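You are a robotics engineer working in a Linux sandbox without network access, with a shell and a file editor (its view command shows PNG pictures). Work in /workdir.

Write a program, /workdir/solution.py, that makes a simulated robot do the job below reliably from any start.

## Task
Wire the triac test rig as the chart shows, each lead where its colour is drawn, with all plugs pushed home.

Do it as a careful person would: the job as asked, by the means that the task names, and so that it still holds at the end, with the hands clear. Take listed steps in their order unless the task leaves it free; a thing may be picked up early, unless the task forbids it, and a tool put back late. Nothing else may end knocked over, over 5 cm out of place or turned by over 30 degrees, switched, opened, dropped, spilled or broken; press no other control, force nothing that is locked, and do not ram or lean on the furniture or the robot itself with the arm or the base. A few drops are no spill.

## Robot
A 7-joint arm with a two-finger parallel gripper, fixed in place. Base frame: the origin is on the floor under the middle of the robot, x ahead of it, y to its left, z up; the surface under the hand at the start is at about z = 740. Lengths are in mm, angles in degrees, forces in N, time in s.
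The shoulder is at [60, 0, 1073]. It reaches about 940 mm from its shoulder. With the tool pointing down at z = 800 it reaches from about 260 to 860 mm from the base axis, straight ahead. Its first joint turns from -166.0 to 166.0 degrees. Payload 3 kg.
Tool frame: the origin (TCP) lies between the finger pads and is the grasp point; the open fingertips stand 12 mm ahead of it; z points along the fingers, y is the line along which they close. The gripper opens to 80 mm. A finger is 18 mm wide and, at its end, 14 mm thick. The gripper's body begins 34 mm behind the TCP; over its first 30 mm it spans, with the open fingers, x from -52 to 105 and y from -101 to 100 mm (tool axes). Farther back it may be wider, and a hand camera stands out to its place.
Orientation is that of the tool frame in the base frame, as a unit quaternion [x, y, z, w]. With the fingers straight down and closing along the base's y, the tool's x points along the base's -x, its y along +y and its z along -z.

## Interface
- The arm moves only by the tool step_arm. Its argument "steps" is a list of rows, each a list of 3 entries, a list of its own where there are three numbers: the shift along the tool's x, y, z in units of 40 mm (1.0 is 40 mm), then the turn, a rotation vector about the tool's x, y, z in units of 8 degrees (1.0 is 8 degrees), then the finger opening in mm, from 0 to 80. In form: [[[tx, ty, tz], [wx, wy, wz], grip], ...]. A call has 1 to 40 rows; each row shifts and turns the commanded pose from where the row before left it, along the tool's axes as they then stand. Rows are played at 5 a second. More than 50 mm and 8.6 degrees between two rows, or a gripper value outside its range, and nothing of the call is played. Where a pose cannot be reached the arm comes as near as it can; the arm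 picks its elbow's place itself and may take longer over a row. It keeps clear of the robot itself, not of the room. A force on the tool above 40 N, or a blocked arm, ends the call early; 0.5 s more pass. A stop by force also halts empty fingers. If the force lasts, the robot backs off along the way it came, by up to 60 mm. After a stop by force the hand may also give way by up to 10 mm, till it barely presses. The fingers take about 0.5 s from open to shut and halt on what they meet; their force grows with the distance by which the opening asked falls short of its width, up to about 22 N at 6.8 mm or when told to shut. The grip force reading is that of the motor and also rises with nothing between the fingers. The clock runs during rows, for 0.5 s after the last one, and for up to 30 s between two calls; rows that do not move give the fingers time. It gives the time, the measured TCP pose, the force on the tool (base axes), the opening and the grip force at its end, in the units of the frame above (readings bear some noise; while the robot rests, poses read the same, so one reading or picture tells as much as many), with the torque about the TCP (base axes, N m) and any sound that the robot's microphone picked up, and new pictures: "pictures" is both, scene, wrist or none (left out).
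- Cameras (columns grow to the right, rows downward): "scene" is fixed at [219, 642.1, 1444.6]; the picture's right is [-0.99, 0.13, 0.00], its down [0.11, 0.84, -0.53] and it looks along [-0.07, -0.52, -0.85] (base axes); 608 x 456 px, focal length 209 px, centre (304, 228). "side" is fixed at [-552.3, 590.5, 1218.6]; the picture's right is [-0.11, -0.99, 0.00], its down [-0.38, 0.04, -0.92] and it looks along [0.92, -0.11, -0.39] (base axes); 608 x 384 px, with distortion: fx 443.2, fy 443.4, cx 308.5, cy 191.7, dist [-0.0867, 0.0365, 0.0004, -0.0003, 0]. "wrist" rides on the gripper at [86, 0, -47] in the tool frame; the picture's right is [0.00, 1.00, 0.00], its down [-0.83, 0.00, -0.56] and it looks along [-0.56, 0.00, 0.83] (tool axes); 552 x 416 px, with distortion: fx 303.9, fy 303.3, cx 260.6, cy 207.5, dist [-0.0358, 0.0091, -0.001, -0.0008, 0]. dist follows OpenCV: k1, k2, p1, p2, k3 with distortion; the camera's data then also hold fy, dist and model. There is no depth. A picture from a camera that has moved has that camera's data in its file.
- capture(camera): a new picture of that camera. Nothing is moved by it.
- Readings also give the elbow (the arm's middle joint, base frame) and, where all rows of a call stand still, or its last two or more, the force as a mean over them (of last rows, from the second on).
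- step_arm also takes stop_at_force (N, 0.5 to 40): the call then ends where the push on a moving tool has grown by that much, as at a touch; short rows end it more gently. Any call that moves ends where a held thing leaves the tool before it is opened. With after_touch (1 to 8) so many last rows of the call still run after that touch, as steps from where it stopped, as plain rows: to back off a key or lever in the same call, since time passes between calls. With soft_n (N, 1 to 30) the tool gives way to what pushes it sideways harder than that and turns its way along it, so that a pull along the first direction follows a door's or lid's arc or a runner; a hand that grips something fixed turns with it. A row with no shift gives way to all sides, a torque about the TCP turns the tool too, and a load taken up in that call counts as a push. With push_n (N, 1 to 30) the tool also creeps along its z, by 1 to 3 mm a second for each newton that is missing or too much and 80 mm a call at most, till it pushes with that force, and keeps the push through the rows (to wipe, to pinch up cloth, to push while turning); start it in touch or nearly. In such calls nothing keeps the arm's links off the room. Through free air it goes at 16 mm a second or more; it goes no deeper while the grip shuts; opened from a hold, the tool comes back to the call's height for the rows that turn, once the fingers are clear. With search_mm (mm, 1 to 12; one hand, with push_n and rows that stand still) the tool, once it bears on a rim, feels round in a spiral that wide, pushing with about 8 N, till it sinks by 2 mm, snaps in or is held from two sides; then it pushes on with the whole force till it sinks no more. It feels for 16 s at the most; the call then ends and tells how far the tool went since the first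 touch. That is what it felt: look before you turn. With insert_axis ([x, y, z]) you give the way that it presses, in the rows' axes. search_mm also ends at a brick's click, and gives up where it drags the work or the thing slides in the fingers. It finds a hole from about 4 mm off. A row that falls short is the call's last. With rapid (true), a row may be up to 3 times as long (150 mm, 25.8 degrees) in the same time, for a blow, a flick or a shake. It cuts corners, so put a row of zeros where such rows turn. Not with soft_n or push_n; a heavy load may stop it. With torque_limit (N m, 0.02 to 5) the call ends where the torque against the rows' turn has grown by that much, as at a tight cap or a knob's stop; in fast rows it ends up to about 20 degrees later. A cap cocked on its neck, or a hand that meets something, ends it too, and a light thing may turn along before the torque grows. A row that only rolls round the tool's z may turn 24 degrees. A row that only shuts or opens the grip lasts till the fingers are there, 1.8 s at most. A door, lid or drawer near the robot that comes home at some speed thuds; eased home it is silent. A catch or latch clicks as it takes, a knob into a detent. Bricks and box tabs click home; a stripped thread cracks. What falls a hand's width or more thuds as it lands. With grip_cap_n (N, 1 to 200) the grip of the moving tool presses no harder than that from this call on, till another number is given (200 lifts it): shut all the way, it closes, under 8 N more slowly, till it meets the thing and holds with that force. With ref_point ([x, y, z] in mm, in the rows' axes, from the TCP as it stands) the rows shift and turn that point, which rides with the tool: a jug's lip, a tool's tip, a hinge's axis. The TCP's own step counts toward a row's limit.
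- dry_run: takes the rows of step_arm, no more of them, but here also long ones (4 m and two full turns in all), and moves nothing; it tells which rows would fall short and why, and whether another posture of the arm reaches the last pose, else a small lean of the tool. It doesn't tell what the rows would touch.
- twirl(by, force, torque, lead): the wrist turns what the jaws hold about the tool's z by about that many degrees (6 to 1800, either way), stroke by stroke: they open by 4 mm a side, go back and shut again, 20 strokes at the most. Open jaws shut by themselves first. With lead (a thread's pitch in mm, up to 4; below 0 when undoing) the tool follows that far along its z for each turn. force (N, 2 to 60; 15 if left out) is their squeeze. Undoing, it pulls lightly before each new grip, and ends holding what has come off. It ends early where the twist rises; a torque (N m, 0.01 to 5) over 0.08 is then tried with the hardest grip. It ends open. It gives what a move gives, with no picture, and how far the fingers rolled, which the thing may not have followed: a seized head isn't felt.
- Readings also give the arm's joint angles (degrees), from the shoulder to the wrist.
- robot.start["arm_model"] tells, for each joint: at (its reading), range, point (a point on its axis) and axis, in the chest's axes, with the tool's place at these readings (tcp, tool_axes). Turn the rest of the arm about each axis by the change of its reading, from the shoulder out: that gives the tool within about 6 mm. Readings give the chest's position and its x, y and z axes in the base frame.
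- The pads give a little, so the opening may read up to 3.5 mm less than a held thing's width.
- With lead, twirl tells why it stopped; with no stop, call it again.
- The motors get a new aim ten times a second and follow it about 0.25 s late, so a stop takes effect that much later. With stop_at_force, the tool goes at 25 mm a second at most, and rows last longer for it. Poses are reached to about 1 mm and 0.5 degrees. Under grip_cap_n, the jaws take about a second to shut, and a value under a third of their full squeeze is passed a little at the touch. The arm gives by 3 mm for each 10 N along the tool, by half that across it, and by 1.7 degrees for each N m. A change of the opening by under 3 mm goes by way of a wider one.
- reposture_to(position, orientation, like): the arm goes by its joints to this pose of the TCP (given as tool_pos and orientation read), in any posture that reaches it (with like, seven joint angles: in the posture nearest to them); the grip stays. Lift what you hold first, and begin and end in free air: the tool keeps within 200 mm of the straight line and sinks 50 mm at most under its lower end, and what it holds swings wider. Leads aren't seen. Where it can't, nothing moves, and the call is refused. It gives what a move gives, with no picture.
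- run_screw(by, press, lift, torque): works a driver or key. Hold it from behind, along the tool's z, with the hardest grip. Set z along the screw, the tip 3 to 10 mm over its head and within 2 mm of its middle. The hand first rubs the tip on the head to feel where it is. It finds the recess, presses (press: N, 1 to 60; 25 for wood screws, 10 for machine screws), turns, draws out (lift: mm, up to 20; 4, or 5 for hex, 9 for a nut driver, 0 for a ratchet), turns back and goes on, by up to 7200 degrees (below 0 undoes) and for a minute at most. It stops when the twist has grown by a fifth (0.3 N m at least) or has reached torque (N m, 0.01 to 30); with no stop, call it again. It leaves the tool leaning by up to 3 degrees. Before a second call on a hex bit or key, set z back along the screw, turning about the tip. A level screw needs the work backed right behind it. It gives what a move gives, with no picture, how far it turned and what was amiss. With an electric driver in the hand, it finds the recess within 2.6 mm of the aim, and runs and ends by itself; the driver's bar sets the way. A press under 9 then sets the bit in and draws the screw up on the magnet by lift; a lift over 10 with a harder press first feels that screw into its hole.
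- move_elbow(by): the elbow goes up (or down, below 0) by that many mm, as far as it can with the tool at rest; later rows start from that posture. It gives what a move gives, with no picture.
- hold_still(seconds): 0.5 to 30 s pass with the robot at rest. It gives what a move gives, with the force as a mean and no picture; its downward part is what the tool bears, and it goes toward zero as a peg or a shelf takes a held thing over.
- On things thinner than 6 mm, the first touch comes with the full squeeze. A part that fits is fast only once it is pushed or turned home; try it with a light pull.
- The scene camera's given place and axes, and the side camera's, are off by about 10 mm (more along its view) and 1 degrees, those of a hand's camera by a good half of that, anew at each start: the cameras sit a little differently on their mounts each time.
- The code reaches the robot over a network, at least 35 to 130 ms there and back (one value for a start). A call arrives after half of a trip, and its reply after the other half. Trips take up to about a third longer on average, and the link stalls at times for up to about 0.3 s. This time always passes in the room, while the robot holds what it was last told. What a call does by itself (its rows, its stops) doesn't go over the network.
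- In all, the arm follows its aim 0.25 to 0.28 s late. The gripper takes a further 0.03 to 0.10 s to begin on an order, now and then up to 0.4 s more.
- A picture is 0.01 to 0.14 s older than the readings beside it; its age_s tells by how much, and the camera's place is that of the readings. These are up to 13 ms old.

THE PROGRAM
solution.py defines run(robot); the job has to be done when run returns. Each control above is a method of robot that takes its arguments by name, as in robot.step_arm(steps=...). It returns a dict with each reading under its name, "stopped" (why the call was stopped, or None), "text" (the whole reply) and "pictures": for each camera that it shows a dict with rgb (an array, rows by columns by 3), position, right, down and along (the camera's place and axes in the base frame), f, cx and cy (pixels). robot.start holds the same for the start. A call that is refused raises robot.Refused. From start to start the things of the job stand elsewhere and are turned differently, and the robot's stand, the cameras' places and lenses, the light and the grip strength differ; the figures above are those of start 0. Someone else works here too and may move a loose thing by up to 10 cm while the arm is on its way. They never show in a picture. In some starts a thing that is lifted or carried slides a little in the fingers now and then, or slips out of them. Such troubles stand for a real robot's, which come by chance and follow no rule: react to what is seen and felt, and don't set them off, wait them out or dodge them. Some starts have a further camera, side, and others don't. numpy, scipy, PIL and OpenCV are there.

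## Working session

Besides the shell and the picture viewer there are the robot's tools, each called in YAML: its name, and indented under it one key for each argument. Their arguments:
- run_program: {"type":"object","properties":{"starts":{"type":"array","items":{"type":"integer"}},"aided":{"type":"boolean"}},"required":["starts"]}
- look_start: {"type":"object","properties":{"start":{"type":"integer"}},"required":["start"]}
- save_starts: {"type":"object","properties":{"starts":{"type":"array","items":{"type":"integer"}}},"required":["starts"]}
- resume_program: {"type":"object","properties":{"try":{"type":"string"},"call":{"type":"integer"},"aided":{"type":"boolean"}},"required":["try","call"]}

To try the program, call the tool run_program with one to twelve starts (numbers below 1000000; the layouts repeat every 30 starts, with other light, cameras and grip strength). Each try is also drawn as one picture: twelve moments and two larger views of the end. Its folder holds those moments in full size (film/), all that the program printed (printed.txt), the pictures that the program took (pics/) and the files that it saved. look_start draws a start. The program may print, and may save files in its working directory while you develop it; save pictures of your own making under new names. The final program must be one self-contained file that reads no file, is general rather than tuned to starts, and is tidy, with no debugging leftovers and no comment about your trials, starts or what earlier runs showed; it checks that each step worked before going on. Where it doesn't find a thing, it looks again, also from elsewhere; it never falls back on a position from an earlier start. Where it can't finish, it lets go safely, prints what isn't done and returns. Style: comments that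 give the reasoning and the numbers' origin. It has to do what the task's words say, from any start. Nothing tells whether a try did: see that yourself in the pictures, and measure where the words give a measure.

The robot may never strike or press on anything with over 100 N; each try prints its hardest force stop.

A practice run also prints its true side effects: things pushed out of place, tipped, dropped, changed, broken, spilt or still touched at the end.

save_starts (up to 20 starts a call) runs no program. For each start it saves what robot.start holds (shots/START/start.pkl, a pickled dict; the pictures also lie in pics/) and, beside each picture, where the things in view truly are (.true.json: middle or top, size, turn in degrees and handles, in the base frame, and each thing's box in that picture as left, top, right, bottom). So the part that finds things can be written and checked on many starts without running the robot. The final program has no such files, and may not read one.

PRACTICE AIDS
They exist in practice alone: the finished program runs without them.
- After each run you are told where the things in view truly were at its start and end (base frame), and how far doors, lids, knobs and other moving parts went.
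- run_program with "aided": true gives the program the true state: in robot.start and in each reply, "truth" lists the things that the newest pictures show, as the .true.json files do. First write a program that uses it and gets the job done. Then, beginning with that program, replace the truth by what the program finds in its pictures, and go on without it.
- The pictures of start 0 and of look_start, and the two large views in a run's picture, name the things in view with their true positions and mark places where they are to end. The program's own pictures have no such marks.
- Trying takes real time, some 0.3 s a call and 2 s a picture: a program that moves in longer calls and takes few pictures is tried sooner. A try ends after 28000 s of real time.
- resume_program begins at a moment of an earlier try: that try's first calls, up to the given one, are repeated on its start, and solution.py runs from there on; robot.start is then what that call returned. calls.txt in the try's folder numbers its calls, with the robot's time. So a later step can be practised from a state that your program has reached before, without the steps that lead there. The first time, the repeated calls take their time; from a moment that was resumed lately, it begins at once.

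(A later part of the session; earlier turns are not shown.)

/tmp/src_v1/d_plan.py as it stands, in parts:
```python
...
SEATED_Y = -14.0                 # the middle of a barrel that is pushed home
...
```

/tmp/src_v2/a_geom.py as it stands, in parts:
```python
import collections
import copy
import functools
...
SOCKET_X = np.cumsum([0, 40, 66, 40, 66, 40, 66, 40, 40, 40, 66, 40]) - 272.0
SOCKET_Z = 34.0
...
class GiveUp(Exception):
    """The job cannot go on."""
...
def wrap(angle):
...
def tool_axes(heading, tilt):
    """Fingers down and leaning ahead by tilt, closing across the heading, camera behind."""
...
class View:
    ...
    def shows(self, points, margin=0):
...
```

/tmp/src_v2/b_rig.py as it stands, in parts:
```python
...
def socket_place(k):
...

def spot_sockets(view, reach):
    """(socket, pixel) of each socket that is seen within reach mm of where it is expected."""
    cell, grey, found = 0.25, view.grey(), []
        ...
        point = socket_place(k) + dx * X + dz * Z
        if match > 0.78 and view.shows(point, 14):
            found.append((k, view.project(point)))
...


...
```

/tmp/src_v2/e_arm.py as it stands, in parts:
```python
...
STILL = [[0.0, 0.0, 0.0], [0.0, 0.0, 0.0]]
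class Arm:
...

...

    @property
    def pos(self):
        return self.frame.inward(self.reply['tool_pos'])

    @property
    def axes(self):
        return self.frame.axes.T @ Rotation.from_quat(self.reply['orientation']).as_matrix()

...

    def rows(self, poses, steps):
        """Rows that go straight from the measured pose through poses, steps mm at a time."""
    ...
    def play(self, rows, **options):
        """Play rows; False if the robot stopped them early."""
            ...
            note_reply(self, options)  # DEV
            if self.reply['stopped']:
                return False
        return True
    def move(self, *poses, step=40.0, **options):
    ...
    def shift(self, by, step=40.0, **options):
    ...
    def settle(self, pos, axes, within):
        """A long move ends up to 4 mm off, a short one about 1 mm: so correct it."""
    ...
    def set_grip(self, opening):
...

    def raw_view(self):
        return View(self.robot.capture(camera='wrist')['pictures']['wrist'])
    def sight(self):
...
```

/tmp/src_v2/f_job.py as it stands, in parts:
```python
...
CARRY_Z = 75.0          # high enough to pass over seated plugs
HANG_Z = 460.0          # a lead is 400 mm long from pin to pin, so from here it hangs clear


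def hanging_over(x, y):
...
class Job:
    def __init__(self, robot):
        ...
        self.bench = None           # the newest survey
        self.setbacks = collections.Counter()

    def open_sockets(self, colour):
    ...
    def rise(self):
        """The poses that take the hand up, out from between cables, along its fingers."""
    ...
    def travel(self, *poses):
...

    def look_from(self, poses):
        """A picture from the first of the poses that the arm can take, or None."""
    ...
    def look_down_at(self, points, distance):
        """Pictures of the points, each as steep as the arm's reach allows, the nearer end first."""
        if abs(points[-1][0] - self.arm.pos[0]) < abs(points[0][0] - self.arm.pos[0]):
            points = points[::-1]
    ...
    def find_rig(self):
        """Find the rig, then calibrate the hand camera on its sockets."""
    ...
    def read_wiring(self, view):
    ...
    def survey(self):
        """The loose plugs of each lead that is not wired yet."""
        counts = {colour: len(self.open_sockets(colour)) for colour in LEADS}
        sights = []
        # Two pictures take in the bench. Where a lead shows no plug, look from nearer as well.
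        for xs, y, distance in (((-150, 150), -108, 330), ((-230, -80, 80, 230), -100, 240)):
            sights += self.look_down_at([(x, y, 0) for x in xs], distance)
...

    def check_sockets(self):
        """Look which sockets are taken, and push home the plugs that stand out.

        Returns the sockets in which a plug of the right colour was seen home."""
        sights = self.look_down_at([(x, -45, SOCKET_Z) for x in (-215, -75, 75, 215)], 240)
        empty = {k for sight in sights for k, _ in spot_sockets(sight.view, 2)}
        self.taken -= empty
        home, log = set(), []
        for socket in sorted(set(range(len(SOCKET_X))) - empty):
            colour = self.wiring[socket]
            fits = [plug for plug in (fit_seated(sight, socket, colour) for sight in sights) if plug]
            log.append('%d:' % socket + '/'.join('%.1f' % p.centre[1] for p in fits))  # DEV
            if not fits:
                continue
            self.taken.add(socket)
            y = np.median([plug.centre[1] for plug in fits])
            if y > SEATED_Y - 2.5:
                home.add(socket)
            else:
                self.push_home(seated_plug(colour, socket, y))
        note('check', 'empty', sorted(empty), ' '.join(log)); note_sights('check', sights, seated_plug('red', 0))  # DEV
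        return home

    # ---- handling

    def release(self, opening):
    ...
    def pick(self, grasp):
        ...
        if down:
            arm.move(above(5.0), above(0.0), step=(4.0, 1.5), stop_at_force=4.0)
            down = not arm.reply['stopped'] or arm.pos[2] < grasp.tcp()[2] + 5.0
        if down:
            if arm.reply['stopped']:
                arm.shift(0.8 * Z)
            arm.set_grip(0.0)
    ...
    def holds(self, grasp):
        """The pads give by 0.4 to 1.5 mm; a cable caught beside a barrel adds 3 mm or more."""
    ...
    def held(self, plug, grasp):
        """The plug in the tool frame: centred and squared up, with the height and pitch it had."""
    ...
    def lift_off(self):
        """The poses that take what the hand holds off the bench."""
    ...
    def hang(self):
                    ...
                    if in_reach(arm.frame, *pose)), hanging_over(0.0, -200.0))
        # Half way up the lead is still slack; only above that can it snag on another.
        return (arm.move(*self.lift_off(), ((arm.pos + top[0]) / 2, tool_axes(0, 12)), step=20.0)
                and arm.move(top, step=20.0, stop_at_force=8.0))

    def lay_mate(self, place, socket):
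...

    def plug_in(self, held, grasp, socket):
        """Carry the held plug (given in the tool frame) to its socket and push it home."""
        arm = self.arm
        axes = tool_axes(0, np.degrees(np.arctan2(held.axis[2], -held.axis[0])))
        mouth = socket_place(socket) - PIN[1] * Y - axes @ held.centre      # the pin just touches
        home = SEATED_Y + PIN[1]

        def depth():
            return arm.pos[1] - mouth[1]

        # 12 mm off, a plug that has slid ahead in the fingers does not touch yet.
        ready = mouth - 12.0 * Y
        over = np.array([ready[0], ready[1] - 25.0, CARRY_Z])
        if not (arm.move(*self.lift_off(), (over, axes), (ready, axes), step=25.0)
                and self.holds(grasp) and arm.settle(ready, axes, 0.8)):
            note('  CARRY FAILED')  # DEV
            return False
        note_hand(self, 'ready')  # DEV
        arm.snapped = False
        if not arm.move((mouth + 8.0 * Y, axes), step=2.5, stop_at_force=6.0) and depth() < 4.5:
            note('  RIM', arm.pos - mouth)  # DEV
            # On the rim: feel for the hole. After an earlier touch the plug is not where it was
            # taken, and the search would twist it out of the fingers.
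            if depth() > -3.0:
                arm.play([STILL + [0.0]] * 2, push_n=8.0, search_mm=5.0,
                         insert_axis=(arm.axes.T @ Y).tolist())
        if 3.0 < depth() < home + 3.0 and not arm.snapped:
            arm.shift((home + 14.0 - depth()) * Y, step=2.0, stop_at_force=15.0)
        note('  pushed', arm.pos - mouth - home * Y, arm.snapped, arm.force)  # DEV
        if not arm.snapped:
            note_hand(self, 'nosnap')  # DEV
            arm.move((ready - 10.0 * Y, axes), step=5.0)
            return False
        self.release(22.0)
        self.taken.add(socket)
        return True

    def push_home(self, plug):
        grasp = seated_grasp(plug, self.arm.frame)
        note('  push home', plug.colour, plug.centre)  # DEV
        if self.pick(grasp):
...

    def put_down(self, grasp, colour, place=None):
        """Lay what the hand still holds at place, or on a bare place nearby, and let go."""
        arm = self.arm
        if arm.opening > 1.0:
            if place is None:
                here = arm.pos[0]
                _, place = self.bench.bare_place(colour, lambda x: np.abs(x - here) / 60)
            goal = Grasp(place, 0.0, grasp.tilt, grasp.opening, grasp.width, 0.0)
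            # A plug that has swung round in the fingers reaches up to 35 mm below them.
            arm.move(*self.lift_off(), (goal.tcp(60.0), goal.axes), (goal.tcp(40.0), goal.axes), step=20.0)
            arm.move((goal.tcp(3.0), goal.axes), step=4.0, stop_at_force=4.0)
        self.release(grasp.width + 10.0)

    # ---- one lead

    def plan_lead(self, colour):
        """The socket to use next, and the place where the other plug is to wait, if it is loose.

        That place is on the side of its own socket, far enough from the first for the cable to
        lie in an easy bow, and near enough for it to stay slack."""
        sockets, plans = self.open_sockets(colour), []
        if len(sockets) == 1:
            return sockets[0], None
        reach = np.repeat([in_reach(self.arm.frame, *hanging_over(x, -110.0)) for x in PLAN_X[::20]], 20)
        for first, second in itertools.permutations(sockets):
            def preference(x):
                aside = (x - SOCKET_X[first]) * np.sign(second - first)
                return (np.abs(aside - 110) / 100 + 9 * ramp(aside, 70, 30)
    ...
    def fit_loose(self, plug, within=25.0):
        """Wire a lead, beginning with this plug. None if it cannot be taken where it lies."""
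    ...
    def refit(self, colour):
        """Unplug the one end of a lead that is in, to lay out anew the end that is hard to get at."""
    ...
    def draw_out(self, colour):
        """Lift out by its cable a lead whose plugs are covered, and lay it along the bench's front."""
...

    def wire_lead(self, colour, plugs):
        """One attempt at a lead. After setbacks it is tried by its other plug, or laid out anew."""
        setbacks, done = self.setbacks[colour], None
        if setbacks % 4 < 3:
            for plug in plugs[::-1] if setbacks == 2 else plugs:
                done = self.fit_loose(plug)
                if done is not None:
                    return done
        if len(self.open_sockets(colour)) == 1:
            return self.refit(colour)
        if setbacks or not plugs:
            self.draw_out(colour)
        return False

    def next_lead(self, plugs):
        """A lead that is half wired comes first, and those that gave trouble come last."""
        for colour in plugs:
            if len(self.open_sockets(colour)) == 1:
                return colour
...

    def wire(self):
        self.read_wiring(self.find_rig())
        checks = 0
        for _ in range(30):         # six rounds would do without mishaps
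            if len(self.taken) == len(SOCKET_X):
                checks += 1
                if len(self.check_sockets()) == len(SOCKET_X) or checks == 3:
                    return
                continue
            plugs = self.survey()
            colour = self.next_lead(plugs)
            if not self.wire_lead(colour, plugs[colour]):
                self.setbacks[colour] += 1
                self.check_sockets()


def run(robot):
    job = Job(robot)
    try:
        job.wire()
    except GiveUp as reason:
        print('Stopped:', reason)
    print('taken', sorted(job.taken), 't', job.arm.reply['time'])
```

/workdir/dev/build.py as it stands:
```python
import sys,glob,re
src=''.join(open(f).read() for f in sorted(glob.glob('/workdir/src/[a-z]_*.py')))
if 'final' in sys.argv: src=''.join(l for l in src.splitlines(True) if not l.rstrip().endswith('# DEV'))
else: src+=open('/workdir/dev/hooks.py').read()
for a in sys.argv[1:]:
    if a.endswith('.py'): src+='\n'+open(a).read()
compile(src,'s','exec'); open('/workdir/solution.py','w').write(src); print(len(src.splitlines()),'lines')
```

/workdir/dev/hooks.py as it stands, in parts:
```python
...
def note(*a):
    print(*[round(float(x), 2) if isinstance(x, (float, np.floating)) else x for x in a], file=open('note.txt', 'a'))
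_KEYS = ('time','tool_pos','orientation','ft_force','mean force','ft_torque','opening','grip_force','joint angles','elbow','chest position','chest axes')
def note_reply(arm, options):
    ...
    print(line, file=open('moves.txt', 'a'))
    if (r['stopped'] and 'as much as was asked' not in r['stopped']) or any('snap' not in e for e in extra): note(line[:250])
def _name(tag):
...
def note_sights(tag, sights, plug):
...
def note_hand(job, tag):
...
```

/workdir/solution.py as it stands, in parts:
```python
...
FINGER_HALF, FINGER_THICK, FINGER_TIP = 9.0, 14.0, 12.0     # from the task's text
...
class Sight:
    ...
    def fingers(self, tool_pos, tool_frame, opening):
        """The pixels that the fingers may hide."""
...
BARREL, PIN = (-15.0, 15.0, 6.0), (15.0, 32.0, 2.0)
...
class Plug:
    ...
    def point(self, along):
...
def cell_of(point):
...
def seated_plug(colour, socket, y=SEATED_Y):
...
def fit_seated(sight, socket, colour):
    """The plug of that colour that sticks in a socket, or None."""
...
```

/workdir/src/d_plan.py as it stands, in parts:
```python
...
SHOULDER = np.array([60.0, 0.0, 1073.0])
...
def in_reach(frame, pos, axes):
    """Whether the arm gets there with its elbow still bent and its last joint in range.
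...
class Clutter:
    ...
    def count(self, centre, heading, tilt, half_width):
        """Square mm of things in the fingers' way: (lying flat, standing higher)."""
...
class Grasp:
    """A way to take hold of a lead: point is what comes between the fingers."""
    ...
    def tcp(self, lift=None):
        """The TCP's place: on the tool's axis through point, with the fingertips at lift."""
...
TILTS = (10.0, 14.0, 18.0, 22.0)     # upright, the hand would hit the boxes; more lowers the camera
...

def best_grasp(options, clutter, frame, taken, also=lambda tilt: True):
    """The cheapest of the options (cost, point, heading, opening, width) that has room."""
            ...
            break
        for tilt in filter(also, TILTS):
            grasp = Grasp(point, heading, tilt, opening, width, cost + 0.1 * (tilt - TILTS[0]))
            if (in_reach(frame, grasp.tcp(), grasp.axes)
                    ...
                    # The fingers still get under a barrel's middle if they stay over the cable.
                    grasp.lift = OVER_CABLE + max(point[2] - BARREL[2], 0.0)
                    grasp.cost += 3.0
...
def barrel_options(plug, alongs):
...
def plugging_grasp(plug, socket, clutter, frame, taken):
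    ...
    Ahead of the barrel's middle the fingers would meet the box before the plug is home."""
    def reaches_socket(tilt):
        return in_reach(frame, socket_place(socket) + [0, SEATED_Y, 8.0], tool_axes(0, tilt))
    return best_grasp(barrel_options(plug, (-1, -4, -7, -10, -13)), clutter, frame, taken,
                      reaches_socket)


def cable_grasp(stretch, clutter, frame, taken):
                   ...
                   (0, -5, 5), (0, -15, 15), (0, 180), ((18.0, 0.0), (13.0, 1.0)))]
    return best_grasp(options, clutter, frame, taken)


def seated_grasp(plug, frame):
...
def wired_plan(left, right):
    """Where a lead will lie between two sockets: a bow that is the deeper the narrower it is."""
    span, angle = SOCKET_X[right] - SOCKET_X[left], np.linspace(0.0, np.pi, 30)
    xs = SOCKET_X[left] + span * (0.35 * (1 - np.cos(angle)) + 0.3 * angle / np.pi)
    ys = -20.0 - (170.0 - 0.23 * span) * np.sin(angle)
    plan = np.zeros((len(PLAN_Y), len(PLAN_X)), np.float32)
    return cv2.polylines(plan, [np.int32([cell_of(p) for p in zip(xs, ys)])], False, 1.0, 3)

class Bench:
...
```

```bash
cd /workdir && python - <<'EOF'
def sub(path, pairs):
    s=open(path).read()
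    for a,b in pairs:
        assert s.count(a)==1,(path,a[:60],s.count(a))
        s=s.replace(a,b)
    open(path,'w').write(s)

sub('src/b_rig.py',[
('''def spot_sockets(view, reach):
    """(socket, pixel) of each socket that is seen within reach mm of where it is expected."""''',
'''def spot_sockets(view, reach, least=0.78):
    """(socket, pixel) of each empty socket that is seen within reach mm of where it is expected."""'''),
("if match > 0.78 and","if match > least and")])

sub('src/d_plan.py',[
('''def best_grasp(options, clutter, frame, taken, also=lambda tilt: True):''','''def best_grasp(options, tilts, clutter, frame, taken):'''),
('''        for tilt in filter(also, TILTS):
            grasp = Grasp(point, heading, tilt, opening, width, cost + 0.1 * (tilt - TILTS[0]))''',
'''        for tilt in tilts:
            grasp = Grasp(point, heading, tilt, opening, width, cost + 0.1 * (tilt - tilts[0]))'''),
('''grasp.lift = OVER_CABLE + max(point[2] - BARREL[2], 0.0)''','''grasp.lift = OVER_CABLE'''),
('''    def reaches_socket(tilt):
        return in_reach(frame, socket_place(socket) + [0, SEATED_Y, 8.0], tool_axes(0, tilt))
    return best_grasp(barrel_options(plug, (-1, -4, -7, -10, -13)), clutter, frame, taken,
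                      reaches_socket)
''','''    seated = socket_place(socket) + [0, SEATED_Y, 8.0]
    tilts = [tilt + plug.pitch for tilt in TILTS if in_reach(frame, seated, tool_axes(0, tilt))]
    return best_grasp(barrel_options(plug, (-1, -4, -7, -10, -13)), tilts, clutter, frame, taken)
'''),
('''    return best_grasp(options, clutter, frame, taken)

''','''    grasp = best_grasp(options, (0.0, 5.0) + TILTS, clutter, frame, taken)
    if grasp:
        grasp.lift = -1.5       # a cable is so low that the fingertips have to touch the bench
    return grasp

'''),
('''    """Where a lead will lie between two sockets: a bow that is the deeper the narrower it is."""''',
 '''    """Where a lead will lie between two sockets: a bow that is the deeper the narrower it is.

    It may also twist or lean, and then crosses the ground inside the bow."""'''),
('''    return cv2.polylines(plan, [np.int32([cell_of(p) for p in zip(xs, ys)])], False, 1.0, 3)''',
 '''    bow = [np.int32([cell_of(p) for p in zip(xs, ys)])]
    return cv2.polylines(cv2.fillPoly(plan, bow, 0.025), bow, False, 1.0, 3)'''),
])

sub('src/e_arm.py',[
('''    def rows(self, poses, steps):''','''    @property
    def azimuth(self):
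        """The direction from the shoulder to the tool, as the first joint reads it."""
        x, y, _ = np.array(self.reply['tool_pos']) - SHOULDER
        return np.degrees(np.arctan2(y, x))

    def rows(self, poses, steps):'''),
('''    def raw_view(self):''','''    def centre_elbow(self):
        """With the tool at heading 0, take the posture that has the whole arm in one plane."""
        roll = wrap(self.azimuth - self.frame.turn - 90.0)
        with contextlib.suppress(self.robot.Refused):       # then the present one has to do
            self.reply = self.robot.reposture_to(
                position=list(self.reply['tool_pos']), orientation=list(self.reply['orientation']),
                like=[self.azimuth, -10.0, 0.0, 135.0, 0.0, 45.0, roll])

    def raw_view(self):'''),
('''    @property
    def force(self):
        return np.array(self.reply.get('mean force', self.reply['ft_force'])) @ self.frame.axes

''','''    @property  # DEV
    def force(self):  # DEV
        return np.array(self.reply.get('mean force', self.reply['ft_force'])) @ self.frame.axes  # DEV
    @property
    def stopped(self):
        return bool(self.reply['stopped'])

'''),
("            if self.reply['stopped']:\n","            if self.stopped:\n"),
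])
sub('src/a_geom.py',[("import collections\n",'''"""Wire the triac test rig as its chart shows.

The row of sockets gives a frame for the rig and calibrates the hand camera, which then reads the
chart and finds the plugs by their colour. Each lead is lifted by one plug till it hangs free of
the others; its second plug is laid on a bare place, and both are pushed in till they snap home.
A lead whose plugs cannot be taken where they lie is first laid out anew. At the end the camera
checks every socket. Lengths are in mm, angles in degrees, forces in N.
"""
import collections
import contextlib
''')])

s=open('src/f_job.py').read()
def between(a,b): return s[s.index(a):s.index(b)]
sub('src/f_job.py',[
('''HANG_Z = 460.0          # a lead is 400 mm long from pin to pin, so from here it hangs clear
''','''HANG_Z = 460.0          # a lead is 400 mm long from pin to pin, so from here it hangs clear
SNAG = 8.0              # a free lead pulls with under 1 N, and the force readings wander by 2 N
'''),
('''        self.setbacks = collections.Counter()
''','''        self.seen_home = set()      # sockets in which the last check showed the plug home
        self.misses = [np.zeros(3)]     # where plugs came to sit, from where they were expected
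        self.setbacks = collections.Counter()       # rounds that did not finish a lead
        self.mishaps = collections.Counter()        # failed holds since a lead was last laid out
'''),
('''    def look_from(self, poses):''','''    def mind_posture(self):
        """The arm lets its elbow drift aside, till the first joint runs out: bring it back."""
        arm = self.arm
        if abs(arm.reply['joint angles'][0] - arm.azimuth) > 50.0:
            note('  posture', np.array(arm.reply['joint angles']), arm.azimuth)  # DEV
            self.travel((np.array([0.0, -190.0, 300.0]), tool_axes(0, 10)))     # well clear of all
            arm.centre_elbow()
            note('       ->', np.array(arm.reply['joint angles']), arm.azimuth, arm.pos)  # DEV

    def look_from(self, poses):'''),
('''        if abs(points[-1][0] - self.arm.pos[0])''','''        self.mind_posture()
        if abs(points[-1][0] - self.arm.pos[0])'''),
('''        sights = []
        for aside, tilts, ahead''','''        sights = []
        self.mind_posture()
        for aside, tilts, ahead'''),
(between("    def check_sockets","    # ---- handling"),'''    def check_sockets(self):
        """Look which sockets are taken, and push home the plugs that stand out."""
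        sights = self.look_down_at([(x, -45, SOCKET_Z) for x in (-215, -75, 75, 215)], 240)
        # From here an empty socket matches its pattern to over 0.7, and a taken one to 0.6 at most.
        empty = {k for sight in sights for k, _ in spot_sockets(sight.view, 2, 0.67)}
        self.seen_home = set()
        log = []  # DEV
        for socket, colour in enumerate(self.wiring):
            fits = [plug for plug in (fit_seated(sight, socket, colour) for sight in sights) if plug]
            log.append('%d:' % socket + '/'.join('%.1f' % p.centre[1] for p in fits))  # DEV
            if socket in empty:
                self.taken.discard(socket)
            elif fits:
                self.taken.add(socket)
                y = np.median([plug.centre[1] for plug in fits])
                if y > SEATED_Y - 2.5:      # the fits scatter by 2 mm
                    self.seen_home.add(socket)
                else:
                    self.push_home(seated_plug(colour, socket, y))
        note('check', 'empty', sorted(empty), ' '.join(log)); note_sights('check', sights, seated_plug('red', 0))  # DEV

'''),
('''            down = not arm.reply['stopped'] or arm.pos[2] < grasp.tcp()[2] + 5.0
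        if down:
            if arm.reply['stopped']:
''','''            down = not arm.stopped or arm.pos[2] < grasp.tcp(max(grasp.lift, 0.0))[2] + 5.0
        if down:
            if arm.stopped and grasp.lift > 0:
'''),
('''        # Half way up the lead is still slack; only above that can it snag on another.
        return (arm.move(*self.lift_off(), ((arm.pos + top[0]) / 2, tool_axes(0, 12)), step=20.0)
                and arm.move(top, step=20.0, stop_at_force=8.0))
''','''        half_way = (arm.pos + top[0]) / 2, tool_axes(0, 12)
        return arm.move(*self.lift_off(), half_way, top, step=20.0, stop_at_force=SNAG)
'''),
(between("    def plug_in(","    def push_home("),'''    def plug_in(self, held, grasp, socket):
        """Carry the held plug (given in the tool frame) to its socket and push it home."""
        arm = self.arm
        axes = tool_axes(0, np.degrees(np.arctan2(held.axis[2], -held.axis[0])))
        touching = socket_place(socket) - PIN[1] * Y - axes @ held.centre
        # What is left of the camera's error is the same for all plugs, so aim off by it.
        mouth = touching + np.median(self.misses, 0)
        ready = mouth - 20.0 * Y
        over = np.array([ready[0], ready[1] - 25.0, CARRY_Z])
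        if not (arm.move(*self.lift_off(), (over, axes), (ready - 12.0 * Y, axes), (ready, axes),
                         step=15.0, stop_at_force=SNAG)
                and self.holds(grasp) and arm.settle(ready, axes, 2.5)):
            note('  CARRY FAILED')  # DEV
            return False
        note_hand(self, 'ready')  # DEV
        if not self.insert(mouth, axes):
            note_hand(self, 'nosnap')  # DEV
            arm.move((ready, axes), step=5.0)
            return False
        self.misses.append((arm.pos - touching) * [1, 0, 1])
        self.release(22.0)
        self.taken.add(socket)
        return True

    def insert(self, mouth, axes):
        """Push in the held plug, whose pin meets the socket with the tool at mouth, till it snaps."""
        arm = self.arm
        arm.snapped = False
        home = SEATED_Y + PIN[1]

        def depth():
            return arm.pos[1] - mouth[1]

        # Each short move, all in one direction, takes out the error that the last one left.
        entered = all(arm.move((mouth + y * Y, axes), step=2.5, stop_at_force=6.0)
                      for y in (-11.0, -4.0, 8.0))
        if not entered and depth() < 4.5: note('  RIM', arm.pos - mouth)  # DEV
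        # On the rim, feel for the hole. After an earlier touch the plug is not where it was
        # taken, and the search would twist it out of the fingers.
        if not entered and -3.0 < depth() < 4.5:
            arm.play([STILL + [0.0]] * 2, push_n=8.0, search_mm=5.0,
                     insert_axis=(arm.axes.T @ Y).tolist())
        # The aim lies beyond home because the arm gives; a pin that is a little askew needs more.
        for force in (15.0, 25.0):
            if 3.0 < depth() < home + 3.0 and not arm.snapped:
                if force > 20: note('  SECOND PUSH', arm.pos - mouth - home * Y)  # DEV
                arm.shift((home + 14.0 - depth()) * Y, step=2.0, stop_at_force=force)
        note('  pushed', arm.pos - mouth - home * Y, arm.snapped, arm.force, np.median(self.misses, 0))  # DEV
        return arm.snapped

'''),
(between("    def put_down(","    # ---- one lead"),'''    def put_down(self, grasp, colour, place=None):
        """Lay what the hand still holds at place, or on a bare place nearby, and let go.

        A lead that has snagged goes back to where it lay, which takes the strain off it."""
        arm = self.arm
        if arm.stopped and grasp.point[2] < SOCKET_Z / 2:
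            goal = grasp
        else:
            if place is None:
                here = arm.pos[0]
                _, place = self.bench.bare_place(colour, lambda x: np.abs(x - here) / 60)
            goal = Grasp(place, 0.0, TILTS[0], 30.0, grasp.width, 0.0)
        note('  put down', goal is grasp, goal.point, arm.opening)  # DEV
        # A springy cable can ride up between the open fingers; shutting them tells.
        for opening in (goal.opening, 50.0, 75.0):
            if arm.opening > 1.0:
                # A plug that has swung round in the fingers reaches up to 35 mm below them.
                arm.move(*self.lift_off(), (goal.tcp(50.0), goal.axes), step=20.0)
                arm.move((goal.tcp(3.0), goal.axes), step=4.0, stop_at_force=4.0)
            self.release(opening)
            arm.set_grip(0.0)
            if arm.opening < 1.0:
                return
            note('  STILL HELD', arm.opening)  # DEV
        raise GiveUp('a lead does not come off the hand')

'''),
(between("    def wire_lead(","    def next_lead("),'''    def wire_lead(self, colour, plugs):
        """One attempt at a lead: by its plugs in turn and, where that fails, by laying it anew."""
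        mishaps = self.mishaps[colour]
        if mishaps < 3:
            for plug in plugs[::-1] if mishaps % 2 else plugs:
                done = self.fit_loose(plug)
                if done is not None:
                    self.mishaps[colour] += not done
                    return done
        self.mishaps[colour] = 0
        if len(self.open_sockets(colour)) == 1:
            return self.refit(colour)
        # The first time, wiring the other leads may still uncover a plug.
        if self.setbacks[colour] or not plugs:
            self.draw_out(colour)
        return False

'''),
(s[s.index("    def wire(self):"):],'''    def wire(self):
        self.read_wiring(self.find_rig())
        checks = 0
        for _ in range(30):         # six rounds would do without mishaps
            if len(self.taken) < len(SOCKET_X):
                plugs = self.survey()
                colour = self.next_lead(plugs)
                if not self.wire_lead(colour, plugs[colour]):
                    self.setbacks[colour] += 1
                    self.check_sockets()
            elif checks < 3 and len(self.seen_home) < len(SOCKET_X):
                checks += 1
                self.check_sockets()

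    def let_go(self):
        """Set down whatever the hand holds, and take the hand out from between the leads."""
        arm = self.arm
        if arm.grip == 0.0 and arm.opening > 1.0:
            arm.shift((FINGER_TIP - arm.pos[2]) * Z, step=10.0, stop_at_force=4.0)
            arm.set_grip(30.0)
        if self.wiring:
            arm.move(*self.rise())

    def report(self):
        if not self.wiring:
            print('Not done: no lead is wired.')
        elif len(self.seen_home) == len(SOCKET_X):
            print('Done: all twelve plugs were seen home in their sockets.')
        else:
            for socket, colour in enumerate(self.wiring):
                if socket not in self.seen_home:
                    state = 'was not seen home' if socket in self.taken else 'is not plugged in'
                    print(f'Not done: the {colour} plug of socket {socket + 1} {state}.')
        print('t', self.arm.reply['time'])  # DEV


def run(robot):
    job = Job(robot)
    try:
        job.wire()
    except (GiveUp, robot.Refused) as reason:
        print('Stopped:', reason)
        job.let_go()
    job.report()
''')])
sub('dev/hooks.py',[("""op {r['opening']} {list(options)} {r['stopped']} {extra}\"""","""op {r['opening']} q{np.round(r['joint angles']).astype(int).tolist()} {list(options)} {r['stopped']} {extra}\""""),
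("""    if (r['stopped'] and 'as much as was asked' not in r['stopped']) or any""","""    if (r['stopped'] and ('as much as was asked' not in r['stopped'] or options.get('stop_at_force') == SNAG) and 'search_mm' not in options) or any""")])
EOF
cat > dev/sm.sh <<'EOF'
#!/bin/bash
# short summary of the troubles in runs
for d in "$@"; do echo "== $d $(grep -c '^survey' $d/note.txt) surveys, $(grep -c RIM $d/note.txt) rim, $(grep -c posture $d/note.txt) posture; $(tail -2 $d/printed.txt | tr '\n' ' ' | cut -c1-150)"; grep -n 'FAILED\|pushed.*False\|REFIT\|DRAW\|grasp None\|gone\|badfit\|push home\|SECOND\|STILL\|put down\|  t=' $d/note.txt | sed 's/ q\[[^]]*\]//; s/  */ /g' | cut -c1-${W:-110}; done
EOF
python dev/build.py && python -m pyflakes solution.py 2>/dev/null | head; grep -n "self.wiring = " solution.py
```

```text
1516 lines
981:        self.wiring = []            # the colour for each socket
1074:            self.wiring = read_chart(view.seen_in(arm.frame, arm.mount))
```

```bash
cd /workdir && python - <<'EOF'
s=open('src/f_job.py').read()
a=s[s.index("        if arm.stopped and grasp.point[2] < SOCKET_Z / 2:"):s.index("            self.release(opening)\n            arm.set_grip(0.0)")]
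b='''        if arm.stopped and grasp.point[2] < SOCKET_Z / 2:
            goal, way = grasp, [(grasp.tcp(15.0), grasp.axes)]
        else:
            if place is None:
                here = arm.pos[0]
                _, place = self.bench.bare_place(colour, lambda x: np.abs(x - here) / 60)
            goal = Grasp(place, 0.0, TILTS[0], 30.0, grasp.width, 0.0)
            # A plug that has swung round in the fingers reaches up to 35 mm below them.
            way = self.lift_off() + [(goal.tcp(45.0), goal.axes)]
        note('  put down', goal is grasp, goal.point, arm.opening)  # DEV
        # A springy cable can ride up between the open fingers; shutting them tells.
        for opening in (goal.opening, 50.0, 75.0):
            if arm.opening > 1.0:
                arm.move(*way, step=20.0)
                arm.move((goal.tcp(3.0), goal.axes), step=4.0, stop_at_force=4.0)
            way = way[-1:]
'''
open('src/f_job.py','w').write(s.replace(a,b))
EOF
python dev/build.py
```

```text
1518 lines
```

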